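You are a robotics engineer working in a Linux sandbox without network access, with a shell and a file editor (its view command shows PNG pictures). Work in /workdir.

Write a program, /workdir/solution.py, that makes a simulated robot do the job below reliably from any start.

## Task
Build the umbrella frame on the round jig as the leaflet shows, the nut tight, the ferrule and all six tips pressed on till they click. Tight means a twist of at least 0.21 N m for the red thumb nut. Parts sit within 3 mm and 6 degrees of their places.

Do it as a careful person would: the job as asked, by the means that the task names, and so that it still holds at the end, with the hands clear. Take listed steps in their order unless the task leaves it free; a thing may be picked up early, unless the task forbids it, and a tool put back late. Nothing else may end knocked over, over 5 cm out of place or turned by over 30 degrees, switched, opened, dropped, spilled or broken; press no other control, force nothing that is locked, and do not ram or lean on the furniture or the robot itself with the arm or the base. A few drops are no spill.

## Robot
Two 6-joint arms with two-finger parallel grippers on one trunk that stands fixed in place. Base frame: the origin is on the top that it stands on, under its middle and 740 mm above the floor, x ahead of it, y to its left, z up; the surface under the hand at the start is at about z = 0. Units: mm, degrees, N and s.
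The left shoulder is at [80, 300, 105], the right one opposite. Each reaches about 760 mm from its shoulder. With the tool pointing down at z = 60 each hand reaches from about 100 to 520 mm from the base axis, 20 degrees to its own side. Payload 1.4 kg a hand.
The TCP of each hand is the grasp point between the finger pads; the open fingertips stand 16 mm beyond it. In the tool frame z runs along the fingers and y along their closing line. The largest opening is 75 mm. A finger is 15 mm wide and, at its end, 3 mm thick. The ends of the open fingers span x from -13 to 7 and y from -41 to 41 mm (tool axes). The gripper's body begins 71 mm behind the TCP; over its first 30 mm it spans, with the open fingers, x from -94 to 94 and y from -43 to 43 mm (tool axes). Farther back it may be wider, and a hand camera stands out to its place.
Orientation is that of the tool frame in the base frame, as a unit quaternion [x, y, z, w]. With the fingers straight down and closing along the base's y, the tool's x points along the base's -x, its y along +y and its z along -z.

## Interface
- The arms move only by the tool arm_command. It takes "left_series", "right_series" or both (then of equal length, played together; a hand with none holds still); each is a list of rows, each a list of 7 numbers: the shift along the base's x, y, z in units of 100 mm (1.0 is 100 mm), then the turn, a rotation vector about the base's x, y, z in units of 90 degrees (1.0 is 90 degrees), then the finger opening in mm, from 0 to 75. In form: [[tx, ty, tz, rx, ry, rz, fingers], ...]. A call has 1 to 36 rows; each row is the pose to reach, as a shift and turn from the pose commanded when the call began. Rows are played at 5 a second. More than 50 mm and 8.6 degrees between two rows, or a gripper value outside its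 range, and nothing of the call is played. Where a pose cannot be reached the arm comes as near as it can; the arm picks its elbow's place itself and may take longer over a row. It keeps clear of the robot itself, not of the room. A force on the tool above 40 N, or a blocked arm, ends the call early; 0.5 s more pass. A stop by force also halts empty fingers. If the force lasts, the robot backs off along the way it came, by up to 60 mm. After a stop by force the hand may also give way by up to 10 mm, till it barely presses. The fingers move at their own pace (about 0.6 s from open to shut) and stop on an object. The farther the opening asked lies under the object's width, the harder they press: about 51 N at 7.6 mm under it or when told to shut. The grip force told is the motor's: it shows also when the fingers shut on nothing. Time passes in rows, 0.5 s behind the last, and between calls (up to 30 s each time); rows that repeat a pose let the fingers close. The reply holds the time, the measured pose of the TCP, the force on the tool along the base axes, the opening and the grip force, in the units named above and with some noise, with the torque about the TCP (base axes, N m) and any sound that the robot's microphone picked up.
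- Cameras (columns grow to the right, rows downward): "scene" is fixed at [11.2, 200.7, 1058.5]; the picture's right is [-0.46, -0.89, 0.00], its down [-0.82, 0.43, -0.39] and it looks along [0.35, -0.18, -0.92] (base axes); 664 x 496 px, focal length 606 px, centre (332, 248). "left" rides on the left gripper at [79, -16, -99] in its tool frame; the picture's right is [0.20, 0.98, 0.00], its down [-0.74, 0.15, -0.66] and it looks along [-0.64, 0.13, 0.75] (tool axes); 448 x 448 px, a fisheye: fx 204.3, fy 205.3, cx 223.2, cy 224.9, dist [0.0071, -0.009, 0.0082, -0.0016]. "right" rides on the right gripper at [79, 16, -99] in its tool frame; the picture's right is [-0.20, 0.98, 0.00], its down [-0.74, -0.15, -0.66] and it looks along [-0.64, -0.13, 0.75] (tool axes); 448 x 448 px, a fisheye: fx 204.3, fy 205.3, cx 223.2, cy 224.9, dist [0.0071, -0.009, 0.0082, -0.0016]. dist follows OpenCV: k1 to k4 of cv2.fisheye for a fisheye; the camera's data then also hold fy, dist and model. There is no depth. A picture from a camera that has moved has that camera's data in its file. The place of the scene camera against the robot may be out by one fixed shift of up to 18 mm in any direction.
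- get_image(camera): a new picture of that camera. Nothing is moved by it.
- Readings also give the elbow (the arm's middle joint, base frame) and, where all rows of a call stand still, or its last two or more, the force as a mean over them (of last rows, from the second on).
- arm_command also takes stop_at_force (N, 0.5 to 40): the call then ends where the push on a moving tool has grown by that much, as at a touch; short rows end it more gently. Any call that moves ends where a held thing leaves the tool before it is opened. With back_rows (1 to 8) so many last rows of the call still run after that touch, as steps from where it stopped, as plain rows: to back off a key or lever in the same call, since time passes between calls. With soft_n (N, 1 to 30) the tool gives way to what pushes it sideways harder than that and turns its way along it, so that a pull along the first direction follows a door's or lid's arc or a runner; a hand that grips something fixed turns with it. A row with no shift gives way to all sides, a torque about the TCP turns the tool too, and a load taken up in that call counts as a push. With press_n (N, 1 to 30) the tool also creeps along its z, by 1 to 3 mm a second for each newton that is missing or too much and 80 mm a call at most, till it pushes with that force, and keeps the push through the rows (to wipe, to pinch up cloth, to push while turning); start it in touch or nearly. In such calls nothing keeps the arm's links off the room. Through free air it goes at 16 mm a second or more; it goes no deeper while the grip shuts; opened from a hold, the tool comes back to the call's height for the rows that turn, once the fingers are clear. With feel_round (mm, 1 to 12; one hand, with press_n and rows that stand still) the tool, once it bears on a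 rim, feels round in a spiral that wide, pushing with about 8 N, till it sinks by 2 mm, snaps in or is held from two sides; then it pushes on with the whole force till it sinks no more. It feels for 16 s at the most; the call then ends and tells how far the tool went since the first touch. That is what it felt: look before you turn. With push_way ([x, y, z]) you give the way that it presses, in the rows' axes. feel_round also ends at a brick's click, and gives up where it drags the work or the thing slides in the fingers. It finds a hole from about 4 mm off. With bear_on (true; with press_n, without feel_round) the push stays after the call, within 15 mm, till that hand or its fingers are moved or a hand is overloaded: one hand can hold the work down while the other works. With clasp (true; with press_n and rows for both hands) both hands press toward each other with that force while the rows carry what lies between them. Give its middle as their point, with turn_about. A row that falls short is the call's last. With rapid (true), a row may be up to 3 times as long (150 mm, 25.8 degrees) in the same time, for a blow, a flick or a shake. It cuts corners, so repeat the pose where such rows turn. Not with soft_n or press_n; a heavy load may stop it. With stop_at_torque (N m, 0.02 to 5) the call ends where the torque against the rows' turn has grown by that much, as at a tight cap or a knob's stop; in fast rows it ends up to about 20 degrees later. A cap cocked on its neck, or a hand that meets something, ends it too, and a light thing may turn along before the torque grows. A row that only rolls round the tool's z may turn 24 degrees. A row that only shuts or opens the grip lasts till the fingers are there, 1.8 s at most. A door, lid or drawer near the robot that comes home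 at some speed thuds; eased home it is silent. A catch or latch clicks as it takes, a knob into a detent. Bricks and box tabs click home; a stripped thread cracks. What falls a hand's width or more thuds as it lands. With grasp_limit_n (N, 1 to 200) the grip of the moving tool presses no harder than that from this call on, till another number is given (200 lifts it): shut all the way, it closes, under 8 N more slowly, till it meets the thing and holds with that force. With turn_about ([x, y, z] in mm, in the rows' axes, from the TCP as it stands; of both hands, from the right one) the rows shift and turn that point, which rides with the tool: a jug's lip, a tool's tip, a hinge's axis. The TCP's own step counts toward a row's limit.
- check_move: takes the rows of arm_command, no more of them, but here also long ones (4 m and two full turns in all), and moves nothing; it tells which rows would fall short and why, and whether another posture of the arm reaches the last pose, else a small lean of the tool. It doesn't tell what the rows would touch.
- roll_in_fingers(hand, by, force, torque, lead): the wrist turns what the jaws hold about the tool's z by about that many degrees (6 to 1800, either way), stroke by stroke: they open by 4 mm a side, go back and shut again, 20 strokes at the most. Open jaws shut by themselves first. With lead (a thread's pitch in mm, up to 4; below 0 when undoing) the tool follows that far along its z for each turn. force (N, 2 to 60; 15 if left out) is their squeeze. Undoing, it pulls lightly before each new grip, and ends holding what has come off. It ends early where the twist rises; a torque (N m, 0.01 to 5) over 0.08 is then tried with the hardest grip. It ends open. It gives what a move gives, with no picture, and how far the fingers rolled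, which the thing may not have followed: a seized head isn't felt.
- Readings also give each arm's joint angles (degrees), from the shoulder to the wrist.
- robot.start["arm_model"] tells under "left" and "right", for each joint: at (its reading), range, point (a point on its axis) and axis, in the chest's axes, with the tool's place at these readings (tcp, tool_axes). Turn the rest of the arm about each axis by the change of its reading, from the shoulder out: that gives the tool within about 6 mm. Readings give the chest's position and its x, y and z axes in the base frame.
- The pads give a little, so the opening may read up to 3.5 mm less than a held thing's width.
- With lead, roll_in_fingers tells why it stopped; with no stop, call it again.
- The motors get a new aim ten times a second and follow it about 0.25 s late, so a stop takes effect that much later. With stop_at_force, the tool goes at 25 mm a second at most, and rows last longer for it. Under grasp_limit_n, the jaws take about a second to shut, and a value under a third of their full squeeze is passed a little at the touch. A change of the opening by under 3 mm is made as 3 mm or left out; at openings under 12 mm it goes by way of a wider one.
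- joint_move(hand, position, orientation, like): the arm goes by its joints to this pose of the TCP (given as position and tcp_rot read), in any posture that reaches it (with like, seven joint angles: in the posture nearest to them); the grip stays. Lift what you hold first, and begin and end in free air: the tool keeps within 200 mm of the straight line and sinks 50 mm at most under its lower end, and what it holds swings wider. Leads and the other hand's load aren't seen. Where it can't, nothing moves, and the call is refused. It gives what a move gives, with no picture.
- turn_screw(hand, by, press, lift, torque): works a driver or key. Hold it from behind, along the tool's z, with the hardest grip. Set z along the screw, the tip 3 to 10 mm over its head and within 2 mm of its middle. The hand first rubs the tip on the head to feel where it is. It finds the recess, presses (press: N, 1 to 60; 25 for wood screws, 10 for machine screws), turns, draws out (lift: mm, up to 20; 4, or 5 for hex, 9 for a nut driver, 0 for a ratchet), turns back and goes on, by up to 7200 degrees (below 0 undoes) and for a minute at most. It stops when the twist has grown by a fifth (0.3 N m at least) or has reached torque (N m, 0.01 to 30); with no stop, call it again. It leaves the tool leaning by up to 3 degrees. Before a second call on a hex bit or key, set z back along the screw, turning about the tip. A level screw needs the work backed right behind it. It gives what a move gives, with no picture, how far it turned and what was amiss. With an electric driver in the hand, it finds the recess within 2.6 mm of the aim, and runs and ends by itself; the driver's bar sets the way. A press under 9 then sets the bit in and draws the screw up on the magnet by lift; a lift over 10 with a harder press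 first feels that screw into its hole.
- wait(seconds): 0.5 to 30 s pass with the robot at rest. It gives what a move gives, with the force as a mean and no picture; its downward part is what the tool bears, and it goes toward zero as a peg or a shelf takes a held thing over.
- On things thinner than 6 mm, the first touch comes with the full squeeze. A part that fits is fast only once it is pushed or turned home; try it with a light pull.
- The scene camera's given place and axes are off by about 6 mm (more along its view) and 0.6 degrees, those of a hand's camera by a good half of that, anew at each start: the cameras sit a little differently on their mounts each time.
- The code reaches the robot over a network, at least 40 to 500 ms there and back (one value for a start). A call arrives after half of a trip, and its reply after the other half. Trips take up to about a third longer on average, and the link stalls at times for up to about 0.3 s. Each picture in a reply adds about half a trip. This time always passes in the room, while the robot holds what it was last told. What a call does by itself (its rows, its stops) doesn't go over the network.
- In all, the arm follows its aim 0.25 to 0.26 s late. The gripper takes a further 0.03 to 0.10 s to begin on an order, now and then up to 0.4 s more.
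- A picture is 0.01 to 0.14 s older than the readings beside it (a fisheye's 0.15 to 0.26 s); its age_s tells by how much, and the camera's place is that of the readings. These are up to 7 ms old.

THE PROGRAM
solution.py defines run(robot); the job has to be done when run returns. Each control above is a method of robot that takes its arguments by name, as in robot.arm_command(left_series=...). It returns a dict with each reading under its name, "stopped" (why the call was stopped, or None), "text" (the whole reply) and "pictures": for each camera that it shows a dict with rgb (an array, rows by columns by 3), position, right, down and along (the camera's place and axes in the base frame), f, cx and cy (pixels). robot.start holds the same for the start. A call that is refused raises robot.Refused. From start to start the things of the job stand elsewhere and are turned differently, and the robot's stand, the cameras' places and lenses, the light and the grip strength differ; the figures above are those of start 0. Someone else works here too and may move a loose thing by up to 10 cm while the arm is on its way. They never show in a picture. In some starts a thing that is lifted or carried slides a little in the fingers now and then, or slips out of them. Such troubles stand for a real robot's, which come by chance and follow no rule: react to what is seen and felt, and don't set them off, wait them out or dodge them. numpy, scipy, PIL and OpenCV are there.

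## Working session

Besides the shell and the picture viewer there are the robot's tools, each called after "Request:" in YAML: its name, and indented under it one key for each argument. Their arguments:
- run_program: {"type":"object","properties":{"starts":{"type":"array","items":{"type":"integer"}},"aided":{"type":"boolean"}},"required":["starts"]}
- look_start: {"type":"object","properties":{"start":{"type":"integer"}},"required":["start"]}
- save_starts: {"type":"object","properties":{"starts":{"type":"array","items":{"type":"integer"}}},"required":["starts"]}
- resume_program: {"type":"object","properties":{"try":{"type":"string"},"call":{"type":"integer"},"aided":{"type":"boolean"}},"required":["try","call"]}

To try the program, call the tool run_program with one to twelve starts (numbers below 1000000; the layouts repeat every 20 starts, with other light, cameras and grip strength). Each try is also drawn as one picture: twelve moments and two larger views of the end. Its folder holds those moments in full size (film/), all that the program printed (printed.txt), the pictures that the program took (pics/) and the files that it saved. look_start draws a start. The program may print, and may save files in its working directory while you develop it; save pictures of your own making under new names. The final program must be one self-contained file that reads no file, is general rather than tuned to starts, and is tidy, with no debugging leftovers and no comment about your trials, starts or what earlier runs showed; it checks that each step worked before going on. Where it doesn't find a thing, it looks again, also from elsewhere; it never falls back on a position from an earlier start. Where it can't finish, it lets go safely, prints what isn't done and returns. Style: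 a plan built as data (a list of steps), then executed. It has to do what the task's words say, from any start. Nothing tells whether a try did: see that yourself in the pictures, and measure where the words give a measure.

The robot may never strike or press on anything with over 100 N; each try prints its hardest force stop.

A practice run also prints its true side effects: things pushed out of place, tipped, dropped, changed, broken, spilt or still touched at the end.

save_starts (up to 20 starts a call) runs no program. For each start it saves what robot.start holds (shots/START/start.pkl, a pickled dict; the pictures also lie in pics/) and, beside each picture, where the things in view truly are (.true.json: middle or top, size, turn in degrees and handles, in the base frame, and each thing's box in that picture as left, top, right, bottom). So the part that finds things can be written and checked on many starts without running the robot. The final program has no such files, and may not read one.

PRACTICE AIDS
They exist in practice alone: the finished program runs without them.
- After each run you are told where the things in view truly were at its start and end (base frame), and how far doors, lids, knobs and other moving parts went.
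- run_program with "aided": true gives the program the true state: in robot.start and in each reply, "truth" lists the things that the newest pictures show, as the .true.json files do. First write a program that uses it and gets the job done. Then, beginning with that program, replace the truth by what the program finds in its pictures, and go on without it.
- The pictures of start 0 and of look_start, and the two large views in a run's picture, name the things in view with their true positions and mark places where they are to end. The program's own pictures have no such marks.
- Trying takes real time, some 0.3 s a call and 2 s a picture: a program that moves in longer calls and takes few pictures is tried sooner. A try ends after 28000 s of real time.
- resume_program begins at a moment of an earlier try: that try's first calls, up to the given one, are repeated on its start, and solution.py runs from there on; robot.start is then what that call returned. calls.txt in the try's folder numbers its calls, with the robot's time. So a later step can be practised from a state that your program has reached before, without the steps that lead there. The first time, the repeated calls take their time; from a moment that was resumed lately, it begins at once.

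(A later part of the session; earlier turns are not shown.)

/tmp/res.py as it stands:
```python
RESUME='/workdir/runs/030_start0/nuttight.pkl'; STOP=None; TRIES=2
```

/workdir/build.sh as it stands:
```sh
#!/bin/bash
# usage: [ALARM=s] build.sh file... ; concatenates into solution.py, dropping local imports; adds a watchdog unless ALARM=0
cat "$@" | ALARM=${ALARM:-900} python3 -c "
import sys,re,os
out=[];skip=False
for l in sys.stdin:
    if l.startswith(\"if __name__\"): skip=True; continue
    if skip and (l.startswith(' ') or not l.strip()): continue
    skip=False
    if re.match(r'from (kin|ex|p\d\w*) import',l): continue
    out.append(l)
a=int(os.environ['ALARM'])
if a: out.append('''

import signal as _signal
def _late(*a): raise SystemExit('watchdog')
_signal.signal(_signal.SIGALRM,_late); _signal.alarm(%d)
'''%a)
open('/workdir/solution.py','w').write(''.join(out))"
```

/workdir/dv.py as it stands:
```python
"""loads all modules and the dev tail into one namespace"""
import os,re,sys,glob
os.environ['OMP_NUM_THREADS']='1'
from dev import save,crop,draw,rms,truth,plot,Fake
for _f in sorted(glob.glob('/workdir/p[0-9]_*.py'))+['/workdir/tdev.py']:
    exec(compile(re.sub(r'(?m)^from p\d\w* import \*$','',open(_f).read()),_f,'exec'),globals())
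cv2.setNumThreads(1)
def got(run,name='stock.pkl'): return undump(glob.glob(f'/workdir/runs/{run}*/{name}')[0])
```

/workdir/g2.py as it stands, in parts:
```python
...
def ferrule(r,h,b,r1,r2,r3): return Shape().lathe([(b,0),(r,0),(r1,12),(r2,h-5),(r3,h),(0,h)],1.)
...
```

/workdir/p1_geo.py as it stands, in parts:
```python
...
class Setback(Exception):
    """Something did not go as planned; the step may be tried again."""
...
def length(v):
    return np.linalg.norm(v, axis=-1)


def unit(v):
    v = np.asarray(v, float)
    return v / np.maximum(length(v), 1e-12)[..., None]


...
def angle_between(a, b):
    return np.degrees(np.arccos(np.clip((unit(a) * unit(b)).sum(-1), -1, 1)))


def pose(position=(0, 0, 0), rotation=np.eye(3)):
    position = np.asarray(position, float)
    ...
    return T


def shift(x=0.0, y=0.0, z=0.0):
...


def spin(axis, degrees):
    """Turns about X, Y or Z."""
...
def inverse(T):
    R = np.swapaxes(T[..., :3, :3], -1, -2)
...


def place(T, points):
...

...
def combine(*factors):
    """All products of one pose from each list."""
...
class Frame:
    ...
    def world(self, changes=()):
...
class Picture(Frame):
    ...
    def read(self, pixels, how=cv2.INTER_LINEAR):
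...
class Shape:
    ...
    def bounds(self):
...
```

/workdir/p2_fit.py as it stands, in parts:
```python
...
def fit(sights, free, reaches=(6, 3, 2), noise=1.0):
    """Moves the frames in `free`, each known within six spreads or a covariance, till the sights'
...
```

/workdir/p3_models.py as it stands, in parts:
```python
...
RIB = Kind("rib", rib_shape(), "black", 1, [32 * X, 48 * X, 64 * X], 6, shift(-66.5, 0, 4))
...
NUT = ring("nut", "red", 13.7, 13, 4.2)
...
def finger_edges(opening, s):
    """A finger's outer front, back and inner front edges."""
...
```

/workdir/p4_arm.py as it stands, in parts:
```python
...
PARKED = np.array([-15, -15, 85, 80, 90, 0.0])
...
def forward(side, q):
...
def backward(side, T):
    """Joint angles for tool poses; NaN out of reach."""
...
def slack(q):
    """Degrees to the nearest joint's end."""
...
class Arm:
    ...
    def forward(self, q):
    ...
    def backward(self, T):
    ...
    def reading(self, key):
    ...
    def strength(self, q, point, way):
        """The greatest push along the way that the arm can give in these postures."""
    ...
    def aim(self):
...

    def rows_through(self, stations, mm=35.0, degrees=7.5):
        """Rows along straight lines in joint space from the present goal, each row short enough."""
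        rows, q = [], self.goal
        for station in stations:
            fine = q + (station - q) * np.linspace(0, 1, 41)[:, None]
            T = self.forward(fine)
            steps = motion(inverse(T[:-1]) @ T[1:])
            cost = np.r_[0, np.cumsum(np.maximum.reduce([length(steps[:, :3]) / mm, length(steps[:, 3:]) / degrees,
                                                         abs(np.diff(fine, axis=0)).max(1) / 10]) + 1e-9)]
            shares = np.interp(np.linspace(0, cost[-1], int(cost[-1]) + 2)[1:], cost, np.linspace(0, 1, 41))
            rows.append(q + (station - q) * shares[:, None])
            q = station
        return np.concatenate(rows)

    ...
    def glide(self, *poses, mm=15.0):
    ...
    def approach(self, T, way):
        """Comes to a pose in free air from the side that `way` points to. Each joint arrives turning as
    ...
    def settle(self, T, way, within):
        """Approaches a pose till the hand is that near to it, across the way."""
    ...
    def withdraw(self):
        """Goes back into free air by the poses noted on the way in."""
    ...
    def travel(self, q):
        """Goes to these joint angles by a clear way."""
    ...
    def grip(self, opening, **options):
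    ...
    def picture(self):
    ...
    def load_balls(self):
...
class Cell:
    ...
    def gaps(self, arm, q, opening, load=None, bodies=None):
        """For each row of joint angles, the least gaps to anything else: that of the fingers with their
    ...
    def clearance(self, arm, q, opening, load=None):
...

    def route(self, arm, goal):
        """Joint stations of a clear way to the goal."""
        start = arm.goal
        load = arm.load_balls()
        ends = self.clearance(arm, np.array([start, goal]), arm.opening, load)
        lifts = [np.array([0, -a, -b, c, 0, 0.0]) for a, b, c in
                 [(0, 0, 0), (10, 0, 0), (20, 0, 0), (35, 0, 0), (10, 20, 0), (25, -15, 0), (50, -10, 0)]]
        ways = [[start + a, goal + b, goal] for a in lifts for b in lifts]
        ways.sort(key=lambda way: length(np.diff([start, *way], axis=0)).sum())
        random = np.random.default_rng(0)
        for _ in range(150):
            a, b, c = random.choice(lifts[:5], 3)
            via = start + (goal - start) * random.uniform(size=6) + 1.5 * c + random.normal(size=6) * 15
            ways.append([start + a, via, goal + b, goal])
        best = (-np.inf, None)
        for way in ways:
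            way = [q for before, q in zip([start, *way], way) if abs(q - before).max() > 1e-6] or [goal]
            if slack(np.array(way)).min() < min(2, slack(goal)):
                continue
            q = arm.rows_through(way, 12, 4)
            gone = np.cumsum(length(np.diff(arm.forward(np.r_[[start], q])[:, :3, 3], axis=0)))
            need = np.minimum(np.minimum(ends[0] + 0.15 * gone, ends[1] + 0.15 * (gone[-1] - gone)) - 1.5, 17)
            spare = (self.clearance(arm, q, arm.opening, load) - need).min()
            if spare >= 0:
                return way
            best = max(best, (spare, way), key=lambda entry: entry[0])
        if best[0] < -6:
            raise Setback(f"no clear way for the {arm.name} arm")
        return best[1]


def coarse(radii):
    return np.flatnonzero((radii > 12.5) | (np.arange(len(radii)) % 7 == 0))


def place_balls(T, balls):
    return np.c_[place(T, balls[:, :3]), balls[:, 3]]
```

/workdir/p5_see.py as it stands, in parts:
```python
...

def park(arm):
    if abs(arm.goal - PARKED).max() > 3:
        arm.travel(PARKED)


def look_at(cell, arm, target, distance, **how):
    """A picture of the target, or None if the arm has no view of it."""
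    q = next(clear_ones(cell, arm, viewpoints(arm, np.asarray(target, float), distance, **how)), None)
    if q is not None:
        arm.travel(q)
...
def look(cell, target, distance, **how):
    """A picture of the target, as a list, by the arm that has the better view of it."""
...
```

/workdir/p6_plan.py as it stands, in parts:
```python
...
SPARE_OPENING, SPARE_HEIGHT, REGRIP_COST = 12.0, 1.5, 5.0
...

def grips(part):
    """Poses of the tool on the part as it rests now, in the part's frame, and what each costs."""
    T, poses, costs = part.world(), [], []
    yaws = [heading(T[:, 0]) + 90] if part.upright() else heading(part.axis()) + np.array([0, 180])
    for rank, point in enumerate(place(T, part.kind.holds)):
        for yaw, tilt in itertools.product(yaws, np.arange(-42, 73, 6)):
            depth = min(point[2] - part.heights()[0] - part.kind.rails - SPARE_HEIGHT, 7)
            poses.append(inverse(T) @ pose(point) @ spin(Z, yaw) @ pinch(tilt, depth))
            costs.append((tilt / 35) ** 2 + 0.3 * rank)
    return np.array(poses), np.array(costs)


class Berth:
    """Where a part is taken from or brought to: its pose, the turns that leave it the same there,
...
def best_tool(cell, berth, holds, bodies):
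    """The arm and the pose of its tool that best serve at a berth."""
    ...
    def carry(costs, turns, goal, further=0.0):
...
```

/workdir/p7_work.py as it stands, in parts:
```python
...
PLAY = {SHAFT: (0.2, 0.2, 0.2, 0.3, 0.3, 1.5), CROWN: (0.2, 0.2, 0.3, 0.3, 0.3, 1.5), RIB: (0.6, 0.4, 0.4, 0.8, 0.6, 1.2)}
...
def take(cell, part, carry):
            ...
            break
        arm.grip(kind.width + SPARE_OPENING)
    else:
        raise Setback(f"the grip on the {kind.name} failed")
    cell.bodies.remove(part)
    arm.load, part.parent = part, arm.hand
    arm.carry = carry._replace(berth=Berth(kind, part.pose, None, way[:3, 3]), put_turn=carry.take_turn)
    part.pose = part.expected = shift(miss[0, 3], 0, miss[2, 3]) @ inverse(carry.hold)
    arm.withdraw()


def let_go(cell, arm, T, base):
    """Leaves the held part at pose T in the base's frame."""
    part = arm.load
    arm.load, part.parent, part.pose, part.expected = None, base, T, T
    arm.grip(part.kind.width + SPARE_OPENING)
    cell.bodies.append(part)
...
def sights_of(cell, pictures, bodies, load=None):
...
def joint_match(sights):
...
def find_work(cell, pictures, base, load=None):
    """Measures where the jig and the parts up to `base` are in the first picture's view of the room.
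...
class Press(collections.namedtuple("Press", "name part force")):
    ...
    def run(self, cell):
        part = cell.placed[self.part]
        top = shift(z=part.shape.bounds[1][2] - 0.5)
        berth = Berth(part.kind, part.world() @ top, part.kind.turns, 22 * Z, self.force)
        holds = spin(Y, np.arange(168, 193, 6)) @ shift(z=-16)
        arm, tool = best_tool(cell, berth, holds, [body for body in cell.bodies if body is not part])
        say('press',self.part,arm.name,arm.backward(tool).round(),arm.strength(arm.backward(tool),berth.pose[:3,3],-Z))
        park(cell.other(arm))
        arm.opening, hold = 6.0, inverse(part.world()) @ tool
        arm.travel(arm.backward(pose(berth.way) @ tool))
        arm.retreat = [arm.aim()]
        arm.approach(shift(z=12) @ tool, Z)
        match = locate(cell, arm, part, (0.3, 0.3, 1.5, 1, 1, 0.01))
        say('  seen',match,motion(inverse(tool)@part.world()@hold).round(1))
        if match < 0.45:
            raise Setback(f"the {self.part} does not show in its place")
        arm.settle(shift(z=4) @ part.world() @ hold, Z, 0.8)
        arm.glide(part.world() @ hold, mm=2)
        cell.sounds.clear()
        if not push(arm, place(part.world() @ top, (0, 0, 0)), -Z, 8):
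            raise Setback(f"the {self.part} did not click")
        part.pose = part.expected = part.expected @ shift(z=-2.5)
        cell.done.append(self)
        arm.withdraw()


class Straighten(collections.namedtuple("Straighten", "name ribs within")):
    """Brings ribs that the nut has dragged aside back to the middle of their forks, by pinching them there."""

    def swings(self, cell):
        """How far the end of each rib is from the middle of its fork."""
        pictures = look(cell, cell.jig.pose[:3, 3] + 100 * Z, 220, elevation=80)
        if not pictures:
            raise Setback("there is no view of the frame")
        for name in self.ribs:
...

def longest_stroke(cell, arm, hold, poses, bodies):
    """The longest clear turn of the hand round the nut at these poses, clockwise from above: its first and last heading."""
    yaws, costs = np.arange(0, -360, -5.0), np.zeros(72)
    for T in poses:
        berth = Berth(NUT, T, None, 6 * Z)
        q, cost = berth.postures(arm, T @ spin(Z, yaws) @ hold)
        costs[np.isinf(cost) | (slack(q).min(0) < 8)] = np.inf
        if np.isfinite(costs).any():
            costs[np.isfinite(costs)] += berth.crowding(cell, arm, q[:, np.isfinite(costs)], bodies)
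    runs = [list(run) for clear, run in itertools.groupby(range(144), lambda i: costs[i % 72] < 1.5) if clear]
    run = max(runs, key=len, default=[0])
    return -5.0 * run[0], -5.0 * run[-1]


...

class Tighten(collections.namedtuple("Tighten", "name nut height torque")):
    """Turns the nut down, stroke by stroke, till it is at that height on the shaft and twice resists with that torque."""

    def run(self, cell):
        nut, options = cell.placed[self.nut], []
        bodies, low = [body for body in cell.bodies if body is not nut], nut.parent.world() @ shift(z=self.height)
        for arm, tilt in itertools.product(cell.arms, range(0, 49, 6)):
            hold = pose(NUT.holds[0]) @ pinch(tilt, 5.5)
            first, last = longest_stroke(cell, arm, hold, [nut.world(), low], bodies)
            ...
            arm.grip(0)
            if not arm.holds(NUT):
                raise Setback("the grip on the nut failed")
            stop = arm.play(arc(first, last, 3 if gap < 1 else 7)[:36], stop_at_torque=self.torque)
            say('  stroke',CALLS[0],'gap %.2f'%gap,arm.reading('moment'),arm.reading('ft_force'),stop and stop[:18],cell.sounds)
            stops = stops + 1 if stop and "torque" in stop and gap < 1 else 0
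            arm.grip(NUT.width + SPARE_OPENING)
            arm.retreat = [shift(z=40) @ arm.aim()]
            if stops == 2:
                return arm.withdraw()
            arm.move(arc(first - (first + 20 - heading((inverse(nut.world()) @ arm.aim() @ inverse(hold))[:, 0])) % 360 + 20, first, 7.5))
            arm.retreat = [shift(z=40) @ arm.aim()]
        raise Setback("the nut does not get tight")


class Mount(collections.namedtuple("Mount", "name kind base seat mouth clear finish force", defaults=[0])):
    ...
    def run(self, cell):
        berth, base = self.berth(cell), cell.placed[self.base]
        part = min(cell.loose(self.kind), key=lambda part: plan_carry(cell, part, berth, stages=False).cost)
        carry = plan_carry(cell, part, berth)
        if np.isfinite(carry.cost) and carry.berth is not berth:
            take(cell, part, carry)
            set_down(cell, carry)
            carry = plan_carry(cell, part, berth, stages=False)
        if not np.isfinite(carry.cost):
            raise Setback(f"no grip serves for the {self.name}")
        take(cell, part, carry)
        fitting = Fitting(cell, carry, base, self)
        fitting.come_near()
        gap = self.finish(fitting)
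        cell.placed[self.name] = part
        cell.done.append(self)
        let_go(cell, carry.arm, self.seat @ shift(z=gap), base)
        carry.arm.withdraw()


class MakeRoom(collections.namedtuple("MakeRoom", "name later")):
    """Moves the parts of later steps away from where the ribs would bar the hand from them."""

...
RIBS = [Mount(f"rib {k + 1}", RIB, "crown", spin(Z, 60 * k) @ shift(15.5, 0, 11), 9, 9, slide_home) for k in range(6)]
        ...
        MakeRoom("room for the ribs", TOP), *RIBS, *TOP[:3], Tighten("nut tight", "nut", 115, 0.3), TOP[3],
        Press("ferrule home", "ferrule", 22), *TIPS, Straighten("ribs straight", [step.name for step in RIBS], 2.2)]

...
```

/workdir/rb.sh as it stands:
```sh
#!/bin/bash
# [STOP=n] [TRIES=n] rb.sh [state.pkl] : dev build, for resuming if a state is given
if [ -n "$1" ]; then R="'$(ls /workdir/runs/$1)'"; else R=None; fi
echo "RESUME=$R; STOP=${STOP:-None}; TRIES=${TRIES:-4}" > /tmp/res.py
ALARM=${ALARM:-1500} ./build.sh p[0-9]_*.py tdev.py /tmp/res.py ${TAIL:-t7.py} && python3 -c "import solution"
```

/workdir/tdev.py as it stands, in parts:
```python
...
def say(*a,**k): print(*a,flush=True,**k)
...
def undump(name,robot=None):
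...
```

```bash
cd /workdir; python3 - <<'E'
s=open('p6_plan.py').read()
s=s.replace('''def grips(part):''','''def poke(tilt):
    """The tool's pose about a point that its fingertips press on from above, tilted."""
    T = spin(Y, 180 - tilt)
    ends = place(T, np.concatenate(finger_edges(0, 1)))
    return shift(-ends[ends[:, 2] < ends[:, 2].min() + 2.5, 0].mean(), 0, -ends[:, 2].min()) @ T


def grips(part):''')
open('p6_plan.py','w').write(s)
s=open('p7_work.py').read()
s=s.replace('''        berth = Berth(part.kind, part.world() @ top, part.kind.turns, 22 * Z, self.force)
        holds = spin(Y, np.arange(168, 193, 6)) @ shift(z=-16)
''','''        berth = Berth(part.kind, part.world() @ top, part.kind.turns, 18 * Z, self.force)
        holds = np.array([poke(tilt) for tilt in range(-12, 43, 3)])
''').replace("arm.opening, hold = 6.0,","arm.opening, hold = 7.0,").replace("arm.approach(shift(z=12) @ tool, Z)","arm.approach(shift(z=9) @ tool, Z)")
open('p7_work.py','w').write(s)
E
cat q6.py | head -30; cat > q10.py <<'E'
from dv import *
st=undump('/workdir/runs/038_start0/ferrule.pkl'); cell=st['cell']; part=cell.placed['ferrule']
print([poke(t)[:3,3].round(1) for t in (0,12,24,36)])
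for x,y in [(360,-50),(315,-145),(315,50),(380,-145),(380,50),(315,0),(380,0)]:
    cell.jig.pose[:2,3]=x,y
    top = shift(z=part.shape.bounds[1][2] - 0.5)
    berth = Berth(part.kind, part.world() @ top, part.kind.turns, 18 * Z, 22)
    holds = np.array([poke(tilt) for tilt in range(-12, 43, 3)])
    arm,tool=best_tool(cell,berth,holds,[part.parent]); q=arm.backward(tool)
    print(x,y,arm.name,q.round(),'tilt %.0f'%angle_between(tool[:3,2],-Z),arm.strength(q,berth.pose[:3,3],-Z))
E
python3 q10.py
```

```text
from dv import *
st=undump('/workdir/runs/022_start0/roomfortheribs.pkl'); cell,done=st['cell'],st['done']
for a in cell.arms: a.claims=[]; a.lens=Picture(pickle.load(open('/workdir/shots/0/start.pkl','rb'))['pictures'][a.name],np.eye(4))
for step in RIBS+TOP+TIPS:
    berth=step.berth(done)
    part=min(cell.loose(step.kind),key=lambda part: plan_carry(cell,part,berth,stages=False).cost); carry=plan_carry(cell,part,berth)
    if carry.berth is not berth: part.pose=carry.berth.pose; carry=plan_carry(cell,part,berth,stages=False); print('staged')
    arm=carry.arm; other=cell.other(arm); other.goal=PARKED; other.sense()
    cell.bodies.remove(part); arm.load=part; part.pose=part.expected=inverse(carry.hold); arm.opening=0; other.opening=20
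    f=Fitting(cell,carry,done[step.base],step); arm.goal=arm.backward(f.tool(step.clear+22))
    arm.claims=[arm.backward(f.tool(d)) for d in (step.mouth,0)]
    print(step.name,arm.name,arm.goal.round(),carry.berth is berth)
    t=time.time(); tv=other.travel; other.travel=lambda q: cell.route(other,q); f.post_witness(); other.travel=tv; print('  %.1fs'%(time.time()-t),len(side_views(other,f.seat()[:3,3])))
    arm.claims=[]; arm.load=None; part.parent=done[step.base]; part.pose=step.seat; done[step.name]=part; cell.bodies.append(part); arm.goal=PARKED
[array([ 1.8,  0. , 16. ]), array([ 0.3,  0. , 16.9]), array([-0.8,  0. , 17.1]), array([-4.3,  0. , 16.5])]
360 -50 right [39. 20. 68. 73. 87. -6.] tilt 21 32.0
315 -145 right [31. -1. 92. 69. 90.  1.] tilt 21 36.0
315 50 left [44. 11. 79. 70. 89. -1.] tilt 21 34.0
380 -145 right [ 25.  12.  78.  72.  83. -19.] tilt 21 34.0
380 50 left [ 36.  24.  62.  76.  81. -22.] tilt 21 30.0
315 0 left [49. 20. 68. 72. 91.  5.] tilt 21 30.0
380 0 left [43. 28. 56. 72. 88. -2.] tilt 24 26.0
```

```bash
cd /workdir; TRIES=2 ./rb.sh 038_start0/ferrule.pkl
```

```text
(no output)
```

Request:
resume_program:
  try: "038_start0"
  call: 612

```text
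start 0: the program ran to its end; ended at 1696 s after 113 calls; force stops 0; side effects: none; picture: runs/039_start0/film.png
truly, at the start (base frame, mm): umbrella shaft middle [473.0, 346.0, 81.0], turned -92.0 degrees; black runner middle [571.0, 433.0, 16.0], turned -175.0 degrees; cream spacer middle [139.0, 198.0, 10.0], turned 159.0 degrees; white crown middle [288.0, 211.0, 8.0], turned -165.0 degrees; black rib middle [367.0, -299.0, 20.0], turned 109.0 degrees; black rib middle [404.0, -290.0, 20.0], turned 109.0 degrees; black rib middle [441.0, -280.0, 20.0], turned 109.0 degrees; black rib middle [475.0, -262.0, 20.0], turned 109.0 degrees; black rib middle [512.0, -253.0, 20.0], turned 109.0 degrees; black rib middle [549.0, -244.0, 20.0], turned 109.0 degrees; black cover middle [184.0, 13.0, 4.0], turned -19.0 degrees; blue washer middle [481.0, -116.0, 4.0], turned -67.0 degrees; yellow tip middle [473.0, 301.0, 16.0], turned -92.0 degrees; yellow tip middle [471.0, 268.0, 16.0], turned -92.0 degrees; yellow tip middle [470.0, 235.0, 16.0], turned -92.0 degrees; yellow tip middle [469.0, 202.0, 16.0], turned -92.0 degrees
truly, at the end (base frame, mm): black runner middle [360.0, -49.0, 62.0], turned 106.0 degrees; white crown middle [360.0, -50.0, 106.0], turned 147.0 degrees; black rib middle [291.0, -6.0, 109.0], turned 118.0 degrees; black rib middle [287.0, -88.0, 109.0], turned -136.0 degrees; black rib middle [432.0, -13.0, 109.0], turned 6.0 degrees; black rib middle [356.0, -132.0, 109.0], turned -48.0 degrees; black rib middle [364.0, 33.0, 109.0], turned 117.0 degrees; black rib middle [429.0, -94.0, 109.0], turned 9.0 degrees; black cover middle [359.0, -50.0, 118.0], turned -22.0 degrees; blue washer middle [361.0,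 -50.0, 126.0], turned 83.0 degrees; yellow tip middle [367.0, 99.0, 109.0], turned -4.0 degrees; yellow tip middle [492.0, 18.0, 109.0], turned -62.0 degrees; yellow tip middle [469.0, 234.0, 16.0], turned -92.0 degrees; yellow tip middle [468.0, 201.0, 16.0], turned -92.0 degrees; yellow tip middle [467.0, 168.0, 16.0], turned -92.0 degrees; yellow tip middle [466.0, 135.0, 16.0], turned -92.0 degrees
no clear way for the right arm
GAVE UP no clear way for the right arm
                                                                                                                                                                                                                                                                                                                                                                                                                                                                                                                                                                                                                                                                                                                                                                                                                                                                                                                                                                                                                                                                                                                                                                                                                                                                                                                                                                                                                                                                                                                                                                                                                                                                                                                                                                                                                                                                                                                                                                                                   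                                                                                                                                                                                                                                                                                                                                                                                         
last
['tip 2']
real 254 cpu 20
('tip 3', 725, 'no clear way for the right arm')
('tip 3', 725, 'no clear way for the right arm')
```

```bash
cd /workdir; sed -i "s/say(' '\*2300); say('last',names(cell)\[-1:\],'real %d cpu %d'%(time.time()-t,time.process_time()-c),\*TROUBLE\[:12\],sep='\\\\n' if TROUBLE else ' ')/say('last',names(cell)[-1:],'real %d cpu %d'%(time.time()-t,time.process_time()-c),*TROUBLE[:12])/" t7.py; grep -n "last" t7.py; cut -c1-200 runs/039_start0/printed.txt | head -70
```

```text
21:        dump('pics.pkl',PICS); dump('log.pkl',LOG); say('last',names(cell)[-1:],'real %d cpu %d'%(time.time()-t,time.process_time()-c),*TROUBLE[:12])
press ferrule right [40. 23. 62. 77. 88. -5.] 34.0
  seen 0.7936507936507936 [-0.  -0.1 -0.4  0.2 -0.2 -0. ]
  4.0 619 -0.1 0.6 0.5 [-0.  2. -0.  1. -0.  0.] F -0.6 5.8 [] 
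  6.0 620 0.1 0.8 0.5 [ 0.  2.  0.  2. -0.  0.] F 5.1 0.7 [] 
  8.0 621 0.4 0.8 0.3 [ 0.  3.  1.  2. -0.  0.] F 6.1 0.8 [] 
  10.0 622 0.9 0.5 0.3 [-0.  3.  2.  2. -0.  0.] F 5.4 6.5 [] 
  12.0 623 1.2 1.3 0.5 [-0.  3.  2.  3. -0.  0.] F 10.9 1.8 [] 
  14.0 624 1.5 0.9 0.5 [-0.  4.  2.  3. -0.  0.] F 12.1 1.0 [] 
  16.0 625 1.8 0.9 0.5 [-0.  5.  3.  4. -0.  0.] F 15.3 0.4 [] 
  18.0 626 2.2 0.9 0.4 [-0.  5.  3.  4. -0.  0.] F 16.6 0.5 [] 
  20.0 627 2.9 1.2 0.5 [-0.  6.  3.  4. -0.  0.] F 17.2 2.0 [] 
  22.0 628 4.4 1.9 0.6 [-0.  6.  4.  5. -0.  0.] F 19.9 0.3 ['snap'] 
DONE ferrule home 630 1494.9
take tip left 633 match 0.97 [ 0.5 -1.3  0.4 -1.7  0.  -0. ]
  top 2.1 [2.8, 0.7, 4.8]
  miss [ 0.6 -0.1 -1.5  0.1 -0.2  0.1] width 15.7 F [1.8, -0.4, 0.9]
  miss [-0.4 -0.5 -1.1 -0.1 -0.   0.1] width 10.2 F [-2.4, 0.4, -0.3]
  witness 80 0.93 -> 0.23 22 [ 21.  34.  61.  39.  44. -67.] [  64. -163.   72.]
  first tilt 30 [21. 37. 67. 51. 76. 57.]
  watch 649 98 70 93 92 0 0 0 0 76 84 [10.9  9.3 15.2 -2.6  1.7  1.5] inhand [ 0.7 -0.1  1.5  0.9] 
  watch 652 91 71 93 92 0 0 0 0 82 81 [-1.5  0.4  3.  -0.4 -0.6 -0.1] inhand [ 1.  -0.1  1.1  0.2] 
  enter [-1.4 -1.2 -2.4 -0.3 -0.6 -0.3] [3.5, -0.2, 0.2] []
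  watch 659 88 82 93 91 0 0 0 0 86 86 [-1.8 -1.2  0.1 -0.5 -1.2 -0.5] inhand [ 0.9 -0.1  1.1  0.1] 
  watch 663 89 67 96 92 0 0 0 0 83 86 [-1.   0.1  2.3 -0.   0.2  0.2] inhand [ 1.  -0.1  1.  -0.1] 
  enter [-1.5  0.5 -4.5 -0.4 -0.6 -0.2] [3.2, -0.1, 0.7] []
  watch 667 90 95 95 90 0 0 0 0 83 89 [-0.2  0.  -2.7 -0.1 -0.2 -0.2] inhand [ 0.9 -0.1  1.2  0.1] 
  4.0 668 1.5 1.9 0.3 [ 1.  0.  1.  3. -4. -0.] F 3.9 0.5 [] 
  6.0 669 5.3 1.7 0.7 [ 2.  0.  1.  4. -5. -0.] F 7.3 1.0 [] 
  8.0 670 7.9 1.9 0.6 [ 2.  0.  1.  6. -7. -0.] F 8.1 0.3 [] 
  10.0 671 10.4 2.9 0.5 [ 3.  0.  1.  7. -8. -0.] F 11.1 1.5 [] 
  12.0 672 15.5 3.4 1.0 [  4.   0.   1.   9. -10.  -0.] F 10.4 1.4 ['snap'] 
DONE tip 1 675 1585.0
take tip left 678 match 0.81 [ 0.3 -0.3 -0.7 -1.8 -0.   0. ]
  top 1.6 [3.1, 0.9, 5.3]
  miss [ 0.2  0.2  0.8 -0.  -0.3  0.1] width 10.2 F [2.7, -0.3, 1.0]
  set down [ 0.4 -0.1 -0.4  0.1  0.2 -0.1] [0.7, 0.6, 2.0]
take tip right 694 match 0.78 [ 0.4 -1.1  0.5 -0.1  0.   0. ]
  top 2.0 [1.5, 4.6, 4.3]
  miss [-0.7  0.2 -1.  -0.2 -0.2 -0.2] width 10.2 F [-0.7, -1.7, -0.1]
  witness 80 0.91 -> 0.19 1 [13. 21. 91. 59. 71. 89.] [ 53. -28. 121.]
  first tilt 61 [ 73.  39.  78.  29. 143. -37.]
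  watch 707 94 88 62 95 0 12 0 0 89 86 [ 6.1 13.3 13.3 -3.6 -0.2 -0.2] inhand [ 1.3  0.1 -0.5 -1. ] 
  watch 711 92 91 66 88 0 12 0 0 85 92 [ 0.6 -0.8  4.5 -0.4  0.1  1. ] inhand [ 1.3  0.1 -0.5 -1.3] 
  enter [-1.   0.  -4.6 -0.1 -0.8 -0.1] [-0.5, 2.9, -0.5] []
  watch 718 95 93 63 82 0 0 0 0 93 88 [-0.2 -0.1 -5.6 -0.1 -0.8  0.1] inhand [ 1.7  0.1 -1.  -1.7] 
  4.0 719 2.3 1.1 0.4 [-1.  0.  0.  3.  2. -0.] F 2.8 0.8 [] 
  6.0 720 4.5 1.4 0.6 [-1. -0.  1.  4.  3.  0.] F 6.3 1.1 [] 
  8.0 721 6.8 2.5 0.6 [-2.  0.  1.  6.  4.  0.] F 9.6 0.6 [] 
  10.0 722 11.7 2.9 1.3 [-2.  0.  1.  8.  5.  0.] F 10.2 0.3 ['snap'] 
DONE tip 2 725 1696.1
SETBACK tip 3 725 no clear way for the right arm
SETBACK tip 3 725 no clear way for the right arm
GAVE UP no clear way for the right arm
                                                                                                                                                                                                        
last
['tip 2']
real 254 cpu 20
('tip 3', 725, 'no clear way for the right arm')
('tip 3', 725, 'no clear way for the right arm')
```

```bash
cd /workdir; cat > q11.py <<'E'
from dv import *
cell=got('039','tip2.pkl')['cell']
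for a in cell.arms: print(a.name,a.goal.round(),a.aim()[:3,3].round(),a.opening,cell.gaps(a,a.goal[None],a.opening).T)
for a in cell.arms:
    t=time.time()
    try: print(a.name,np.round(cell.route(a,PARKED)))
    except Setback as e: print(e)
    print(time.time()-t)
cell.left.goal=PARKED
print(np.round(cell.route(cell.right,PARKED)))
E
python3 q11.py
```

```text
left [13. 21. 91. 59. 71. 89.] [424. 116. 109.] 24.0 [[20.    1.53]]
right [ 72.  45.  66.  38. 145. -34.] [355. 134. 117.] 24.0 [[17.6   1.53]]
left [[ 13.   1.  91.  59.  71.  89.]
 [-15. -15.  85.  80.  90.   0.]]
0.040471792221069336
no clear way for the right arm
3.7092783451080322
[[ 72.  35.  66.  38. 145. -34.]
 [-15. -15.  85.  80.  90.   0.]]
```

```bash
cd /workdir; python3 - <<'E'
s=open('p4_arm.py').read()
old=s[s.index("    def route(self"):s.index("def coarse")]
new='''    def route(self, arm, goal):
        """Joint stations of a clear way to the goal."""
        start, load = arm.goal, arm.load_balls()
        ends = np.array([start, goal])
        end_gaps, end_points = self.clearance(arm, ends, arm.opening, load), arm.forward(ends)[:, :3, 3]

        def clear(way, gap):
            q = arm.rows_through(way[1:], 12, 4, way[0])
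            near_ends = end_gaps + gap / 120 * length(arm.forward(q)[:, None, :3, 3] - end_points) - 1.5
            return (slack(q).min() >= min(2, slack(ends).min())
                    and (self.clearance(arm, q, arm.opening, load) >= np.minimum(near_ends.min(1), gap)).all())

        lifts = np.array([(0, -a, -b, 0, 0, 0) for a, b in [(0, 0), (10, 0), (20, 0), (35, 0), (10, 20), (25, -15), (50, -10)]])
        ways = sorted(([start, start + a, goal + b, goal] for a in lifts for b in lifts),
                      key=lambda way: length(np.diff(way, axis=0)).sum())
        way = (next((way for way in ways if clear(way, 17)), None)
               or grow_way(start, goal, lambda *leg: clear(leg, 14)) or grow_way(start, goal, lambda *leg: clear(leg, 6)))
        if not way:
            raise Setback(f"no clear way for the {arm.name} arm")
        return [q for before, q in zip(way, way[1:]) if abs(q - before).max() > 1e-6] or [goal]


def grow_way(start, goal, clear):
    """Grows trees of clear legs from both ends till they meet. Returns the stations, or None."""
    random, trees = np.random.default_rng(0), ([[start]], [[goal]])
    for k in range(700):
        mine, other = trees[k % 2], trees[1 - k % 2]
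        target = start + (goal - start) * random.uniform(size=6) + random.normal([0, -15, 0, 0, 0, 0], 30)
        branch = min(mine, key=lambda branch: length(branch[-1] - target))
        q = branch[-1] + unit(target - branch[-1]) * random.uniform(5, 35)
        if clear(branch[-1], q):
            mine.append([*branch, q])
            rest = min(other, key=lambda branch: length(branch[-1] - q))
            if clear(q, rest[-1]):
                stations = (mine[-1] + rest[::-1])[::1 - 2 * (k % 2)]
                way = stations[:1]
                for here, after in zip(stations[1:], stations[2:]):
                    way += [] if clear(way[-1], after) else [here]
                return way + [goal]
    return None


'''
s=s.replace(old,new)
s=s.replace('''    def rows_through(self, stations, mm=35.0, degrees=7.5):
        """Rows along straight lines in joint space from the present goal, each row short enough."""
        rows, q = [], self.goal
''','''    def rows_through(self, stations, mm=35.0, degrees=7.5, start=None):
        """Rows along straight lines in joint space from the present goal, each row short enough."""
        rows, q = [], self.goal if start is None else start
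''')
open('p4_arm.py','w').write(s)
s=open('p7_work.py').read()
s=s.replace('''        carry.arm.withdraw()


class MakeRoom''','''        carry.arm.withdraw()
        park(cell.other(carry.arm))


class MakeRoom''')
s=s.replace('''        arm.withdraw()
    for arm in cell.arms:
        if arm.load:
            park(cell.other(arm))
            set_down''','''        arm.withdraw()
    for arm in cell.arms:
        if arm.witness:
            park(arm)
    for arm in cell.arms:
        if arm.load:
            park(cell.other(arm))
            set_down''') if 0 else s
open('p7_work.py','w').write(s)
s=open('p5_see.py').read()
s=s.replace('''def park(arm):
    if abs(arm.goal - PARKED).max() > 3:
        arm.travel(PARKED)
''','''def park(arm):
    """Takes the arm out of the way; the other one goes first if it bars the way."""
    if abs(arm.goal - PARKED).max() > 3:
        try:
            arm.travel(PARKED)
        except Setback:
            arm.cell.other(arm).travel(PARKED)
            arm.travel(PARKED)
''')
open('p5_see.py','w').write(s)
E
python3 q11.py; TRIES=3 ./rb.sh 039_start0/tip2.pkl
```

```text
left [13. 21. 91. 59. 71. 89.] [424. 116. 109.] 24.0 [[20.    1.53]]
right [ 72.  45.  66.  38. 145. -34.] [355. 134. 117.] 24.0 [[17.6   1.53]]
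left [[ 13.  11.  91.  59.  71.  89.]
 [-15. -15.  85.  80.  90.   0.]]
0.024464130401611328
right [[ 74.  40.  73.  40. 135. -32.]
 [ 47.   4.  77.  53.  51. -13.]
 [-15. -15.  85.  80.  90.   0.]]
2.063077926635742
[[ 72.  35.  66.  38. 145. -34.]
 [-15. -15.  85.  80.  90.   0.]]
```

Request:
resume_program:
  try: "039_start0"
  call: 725

```text
start 0: the program ran to its end; ended at 2204 s after 217 calls; force stops 0; side effects: none; picture: runs/040_start0/film.png
truly, at the start (base frame, mm): umbrella shaft middle [473.0, 346.0, 81.0], turned -92.0 degrees; black runner middle [571.0, 433.0, 16.0], turned -175.0 degrees; cream spacer middle [139.0, 198.0, 10.0], turned 159.0 degrees; white crown middle [288.0, 211.0, 8.0], turned -165.0 degrees; black rib middle [367.0, -299.0, 20.0], turned 109.0 degrees; black rib middle [404.0, -290.0, 20.0], turned 109.0 degrees; black rib middle [441.0, -280.0, 20.0], turned 109.0 degrees; black rib middle [475.0, -262.0, 20.0], turned 109.0 degrees; black rib middle [512.0, -253.0, 20.0], turned 109.0 degrees; black rib middle [549.0, -244.0, 20.0], turned 109.0 degrees; black cover middle [184.0, 13.0, 4.0], turned -19.0 degrees; blue washer middle [481.0, -116.0, 4.0], turned -67.0 degrees; yellow tip middle [473.0, 301.0, 16.0], turned -92.0 degrees; yellow tip middle [471.0, 268.0, 16.0], turned -92.0 degrees; yellow tip middle [470.0, 235.0, 16.0], turned -92.0 degrees; yellow tip middle [469.0, 202.0, 16.0], turned -92.0 degrees
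truly, at the end (base frame, mm): black runner middle [360.0, -49.0, 62.0], turned 106.0 degrees; white crown middle [360.0, -49.0, 106.0], turned 148.0 degrees; black rib middle [290.0, -6.0, 109.0], turned 137.0 degrees; black rib middle [288.0, -90.0, 109.0], turned -129.0 degrees; black rib middle [432.0, -12.0, 109.0], turned 9.0 degrees; black rib middle [359.0, -131.0, 109.0], turned 68.0 degrees; black rib middle [360.0, 33.0, 109.0], turned 82.0 degrees; black rib middle [429.0, -93.0, 109.0], turned 172.0 degrees; black cover middle [359.0, -50.0, 118.0], turned -22.0 degrees; blue washer middle [360.0, -49.0, 126.0], turned 83.0 degrees; yellow tip middle [360.0, 99.0, 109.0], turned 0.0 degrees; yellow tip middle [491.0, 18.0, 109.0], turned -63.0 degrees; yellow tip middle [231.0, -124.0, 109.0], turned 120.0 degrees; yellow tip middle [233.0, 30.0, 109.0], turned 58.0 degrees; yellow tip middle [359.0, -198.0, 109.0], turned 180.0 degrees; yellow tip middle [485.0, -129.0, 109.0], turned -123.0 degrees
 91 78 [ 7.5  8.2 13.  -1.4 -0.2 -1.3] inhand [ 1.9  0.   1.5 -0.9] 
  watch 827 91 92 75 97 0 0 0 0 91 81 [ 1.1  0.3  2.4 -0.6  0.4 -0.3] inhand [ 2.6 -0.   0.9 -0.5] 
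  enter [-1.4 -0.7 -3.7  0.2 -0.9  0.4] [1.4, -2.3, -0.2] []
  watch 831 82 94 74 92 0 0 0 0 93 81 [ 0.  -0.  -2.2 -0.5 -0.1  0.8] inhand [ 2.5  0.   1.  -0.2] 
  4.0 832 0.3 0.4 0.2 [-1.  0.  0.  4.  3.  0.] F 4.8 0.7 [] 
  6.0 833 4.0 1.9 1.0 [-1.  0.  1.  5.  4.  0.] F 4.9 0.1 [] 
  8.0 834 6.6 1.0 0.7 [-2.  0.  1.  7.  5.  0.] F 9.5 1.8 [] 
  10.0 835 8.2 1.0 0.7 [-2.  0.  2.  9.  7.  0.] F 12.3 1.2 [] 
  12.0 836 13.0 2.3 1.5 [-3. -0.  2. 10.  8.  0.] F 12.0 0.5 ['snap'] 
DONE tip 5 840 1955.8
take tip right 843 match 0.59 [-0.2  0.5  0.2  2.4 -0.   0. ]
  top 1.8 [1.5, 3.4, 1.1]
  miss [-1.8  0.5 -1.9 -0.2 -0.1  0.1] width 15.5 F [-1.4, -1.5, 0.1]
  miss [ 0.7  1.2 -0.5 -0.3 -0.2  0.2] width 10.1 F [0.7, 2.5, 1.0]
  set down [-1.3 -1.3  0.3 -0.  -0.5 -0.2] [-0.2, -0.9, 1.8]
take tip right 865 match 0.66 [-0.1 -1.4  2.9  0.3 -0.   0. ]
  top 1.3 [0.4, 1.7, 5.0]
  miss [-0.1  0.4 -0.2  0.1 -0.1  0.1] width 10.2 F [1.0, 1.6, -0.8]
  witness 80 0.87 -> 0.20 9 [31. 40. 53. 31. 77.  4.] [-43. 134.  68.]
  first tilt 60 [ 0. 31. 91. 25. 37. 43.]
  watch 876 90 88 78 89 0 0 0 0 74 0 [ 4.2 10.3 17.8 -3.8  0.3  0.2] inhand [ 0.2  0.   0.4 -0.1] 
  watch 879 81 95 78 89 0 0 0 0 82 0 [-0.6  0.6  3.7  1.  -0.9  1. ] inhand [ 0.3 -0.1  0.8 -1.3] 
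  enter [-0.2  0.2 -4.5  0.6 -0.7  0.4] [2.6, -0.6, -0.2] []
  watch 883 87 81 63 44 0 0 0 0 82 0 [ 2.2  3.9 -6.  -1.1 -0.1  0.3] inhand [ 0.4  0.   0.6 -0.9] 
  4.0 884 0.8 0.7 0.2 [ 1.  0.  0.  3. -3.  0.] F 4.5 0.6 [] 
  6.0 885 4.2 0.8 0.6 [ 1.  0.  1.  4. -4.  0.] F 6.4 1.4 [] 
  8.0 886 6.7 1.4 0.5 [ 2.  0.  1.  5. -6. -0.] F 10.3 0.6 [] 
  10.0 887 11.7 1.3 1.2 [ 2.  0.  1.  6. -7. -0.] F 9.9 1.1 ['snap'] 
DONE tip 6 891 2074.5
  swings 893 [-6.4 -7.2 -5.3 -5.9 -6.7 -6.1]
  swings 907 [-6.5 -0.3 -5.2 -6.1 -8.4 -5.9]
  swings 917 [-6.3 -0.4 -5.5 -7.1 -1.2 -6. ]
  swings 926 [-6.3 -0.2 -5.6 -1.1 -1.1 -5.9]
SETBACK ribs straight 926 no hand gets at the tip
  swings 934 [-6.3 -0.3 -5.6 -1.2 -2.2 -5.8]
SETBACK ribs straight 934 no hand gets at the tip
  swings 942 [-6.4 -0.1 -5.4 -1.3 -2.3 -6. ]
SETBACK ribs straight 942 no hand gets at the tip
GAVE UP no hand gets at the tip
last ['tip 6'] real 476 cpu 25 ('ribs straight', 926, 'no hand gets at the tip') ('ribs straight', 934, 'no hand gets at the tip') ('ribs straight', 942, 'no hand gets at the tip')
```

```bash
cd /workdir; python3 - <<'E'
s=open('p7_work.py').read()
old=s[s.index("class Straighten"):s.index("def longest_stroke")]
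new='''def swings(cell, pictures):
    """For each rib that the pictures show, how far its end is from the middle of its fork."""
    found = {}
    for rib in [part for part in cell.placed.values() if part.parent and part.kind is RIB]:
        find_work(cell, pictures, rib)
        sights = sights_of(cell, pictures, [rib])
        fit(sights, {rib: PLAY[RIB]}, (2,), 0.5)
        if joint_match(sights) > 0.5 and sum(len(sight.points) for sight in sights) > 25:
            found[rib] = place(inverse(rib.expected) @ rib.pose, 133 * X)[1]
        rib.pose = rib.expected
    say('  swings',CALLS[0],np.round(list(found.values()),1))
    return found


class Straighten(collections.namedtuple("Straighten", "name within")):
    """Brings ribs that lie aside back to the middle of their forks, by pinching them there."""

    def run(self, cell):
        for _ in range(8):
            found = swings(cell, look(cell, cell.jig.pose[:3, 3] + 100 * Z, 220, elevation=80))
            rib = max(found, key=lambda rib: abs(found[rib]), default=None)
            if not rib or abs(found[rib]) < self.within:
                return
            self.pinch(cell, rib)
        raise Setback("the ribs do not stay in the middle of their forks")

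    @staticmethod
    def pinch(cell, rib):
        berth = Berth(RIB, rib.world(), np.eye(4)[None], 25 * Z)
        holds = combine(shift([104, 64, 48]), spin(Z, [0, 180]), np.array([pinch(tilt, 4) for tilt in range(-42, 73, 6)]))
        arm, tool = best_tool(cell, berth, holds, [body for body in cell.bodies if body is not rib])
        park(cell.other(arm))
        arm.opening, hold = RIB.width + SPARE_OPENING + 4, inverse(rib.world()) @ tool
        arm.travel(arm.backward(pose(berth.way) @ tool))
        arm.retreat = [arm.aim()]
        arm.approach(shift(z=18) @ tool, Z)
        find_work(cell, [arm.picture()], rib.parent)
        arm.settle(rib.world() @ hold, Z, 0.7)
        arm.grip(RIB.width - 2)
        arm.grip(RIB.width + SPARE_OPENING)
        arm.withdraw()


'''
s=s.replace(old,new)
s=s.replace('''            if stops == 2:
                return arm.withdraw()
''','''            if stops == 2:
                cell.done.append(self)
                untwist(cell, arm, nut)
                return arm.withdraw()
''')
s=s.replace('''class Tighten(''','''def untwist(cell, arm, nut):
    """Tightening drags the frame round within its play in the jig; this turns it back by the nut."""
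    before = np.inf
    for _ in range(4):
        twist = np.degrees(np.median([*swings(cell, [arm.picture()]).values()] or 0) / 148)
        if not 0.3 < -twist < before - 0.2:
            return
        arm.grip(0)
        arm.glide(nut.world() @ spin(Z, -twist) @ inverse(nut.world()) @ arm.aim())
        say('  untwist %.1f'%twist,arm.reading('moment'))
        arm.grip(NUT.width + SPARE_OPENING)
        before = -twist


class Tighten(''')
s=s.replace('''Straighten("ribs straight", [step.name for step in RIBS], 2.2)''','''Straighten("ribs straight", 2.2)''')
open('p7_work.py','w').write(s)
E
STOP=16 TRIES=2 ./rb.sh 027_start0/nut.pkl
```

```text
(no output)
```

Request:
resume_program:
  try: "027_start0"
  call: 483

```text
start 0: the program ran to its end; ended at 1120 s after 11 calls; force stops 0; side effects: none; picture: runs/041_start0/film.png
truly, at the start (base frame, mm): umbrella shaft middle [473.0, 346.0, 81.0], turned -92.0 degrees; black runner middle [571.0, 433.0, 16.0], turned -175.0 degrees; cream spacer middle [139.0, 198.0, 10.0], turned 159.0 degrees; white crown middle [288.0, 211.0, 8.0], turned -165.0 degrees; black rib middle [367.0, -299.0, 20.0], turned 109.0 degrees; black rib middle [404.0, -290.0, 20.0], turned 109.0 degrees; black rib middle [441.0, -280.0, 20.0], turned 109.0 degrees; black rib middle [475.0, -262.0, 20.0], turned 109.0 degrees; black rib middle [512.0, -253.0, 20.0], turned 109.0 degrees; black rib middle [549.0, -244.0, 20.0], turned 109.0 degrees; black cover middle [184.0, 13.0, 4.0], turned -19.0 degrees; blue washer middle [481.0, -116.0, 4.0], turned -67.0 degrees; yellow tip middle [473.0, 301.0, 16.0], turned -92.0 degrees; yellow tip middle [471.0, 268.0, 16.0], turned -92.0 degrees; yellow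 tip middle [470.0, 235.0, 16.0], turned -92.0 degrees; yellow tip middle [469.0, 202.0, 16.0], turned -92.0 degrees
truly, at the end (base frame, mm): umbrella shaft middle [360.0, -50.0, 85.0], turned -150.0 degrees; black runner middle [360.0, -50.0, 62.0], turned 108.0 degrees; white crown middle [360.0, -50.0, 106.0], turned 150.0 degrees; black rib middle [284.0, -12.0, 111.0], turned -29.0 degrees; black rib middle [285.0, -99.0, 111.0], turned 31.0 degrees; black rib middle [433.0, -12.0, 75.0], turned 26.0 degrees; black rib middle [360.0, -140.0, 111.0], turned 175.0 degrees; black rib middle [358.0, 30.0, 112.0], turned -90.0 degrees; black rib middle [430.0, -92.0, 109.0], turned -17.0 degrees; black cover middle [362.0, 5.0, 14.0], turned -134.0 degrees; blue washer middle [175.0, -42.0, 4.0], turned 53.0 degrees; yellow tip middle [472.0, 300.0, 16.0], turned -92.0 degrees; yellow tip middle [471.0, 267.0, 16.0], turned -92.0 degrees; yellow tip middle [469.0, 234.0, 16.0], turned -92.0 degrees; yellow tip middle [468.0, 201.0, 16.0], turned -92.0 degrees; yellow tip middle [467.0, 168.0, 16.0], turned -92.0 degrees
  strokes right -280.0 -420.0 36.00000000000001
SETBACK nut tight 486 the nut does not show on the shaft
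  strokes right -280.0 -420.0 36.00000000000001
SETBACK nut tight 494 the nut does not show on the shaft
GAVE UP the nut does not show on the shaft
last ['nut'] real 14 cpu 0 ('nut tight', 486, 'the nut does not show on the shaft') ('nut tight', 494, 'the nut does not show on the shaft')
```

```bash
cd /workdir
python3 - <<'E'
s=open('/workdir/t7.py').read()
s=s.replace("say('last',","say(chr(10)*1200,'last',")
open('/workdir/t7.py','w').write(s)
E
ALARM=5400 TRIES=4 ./rb.sh
```

```text
(no output)
```

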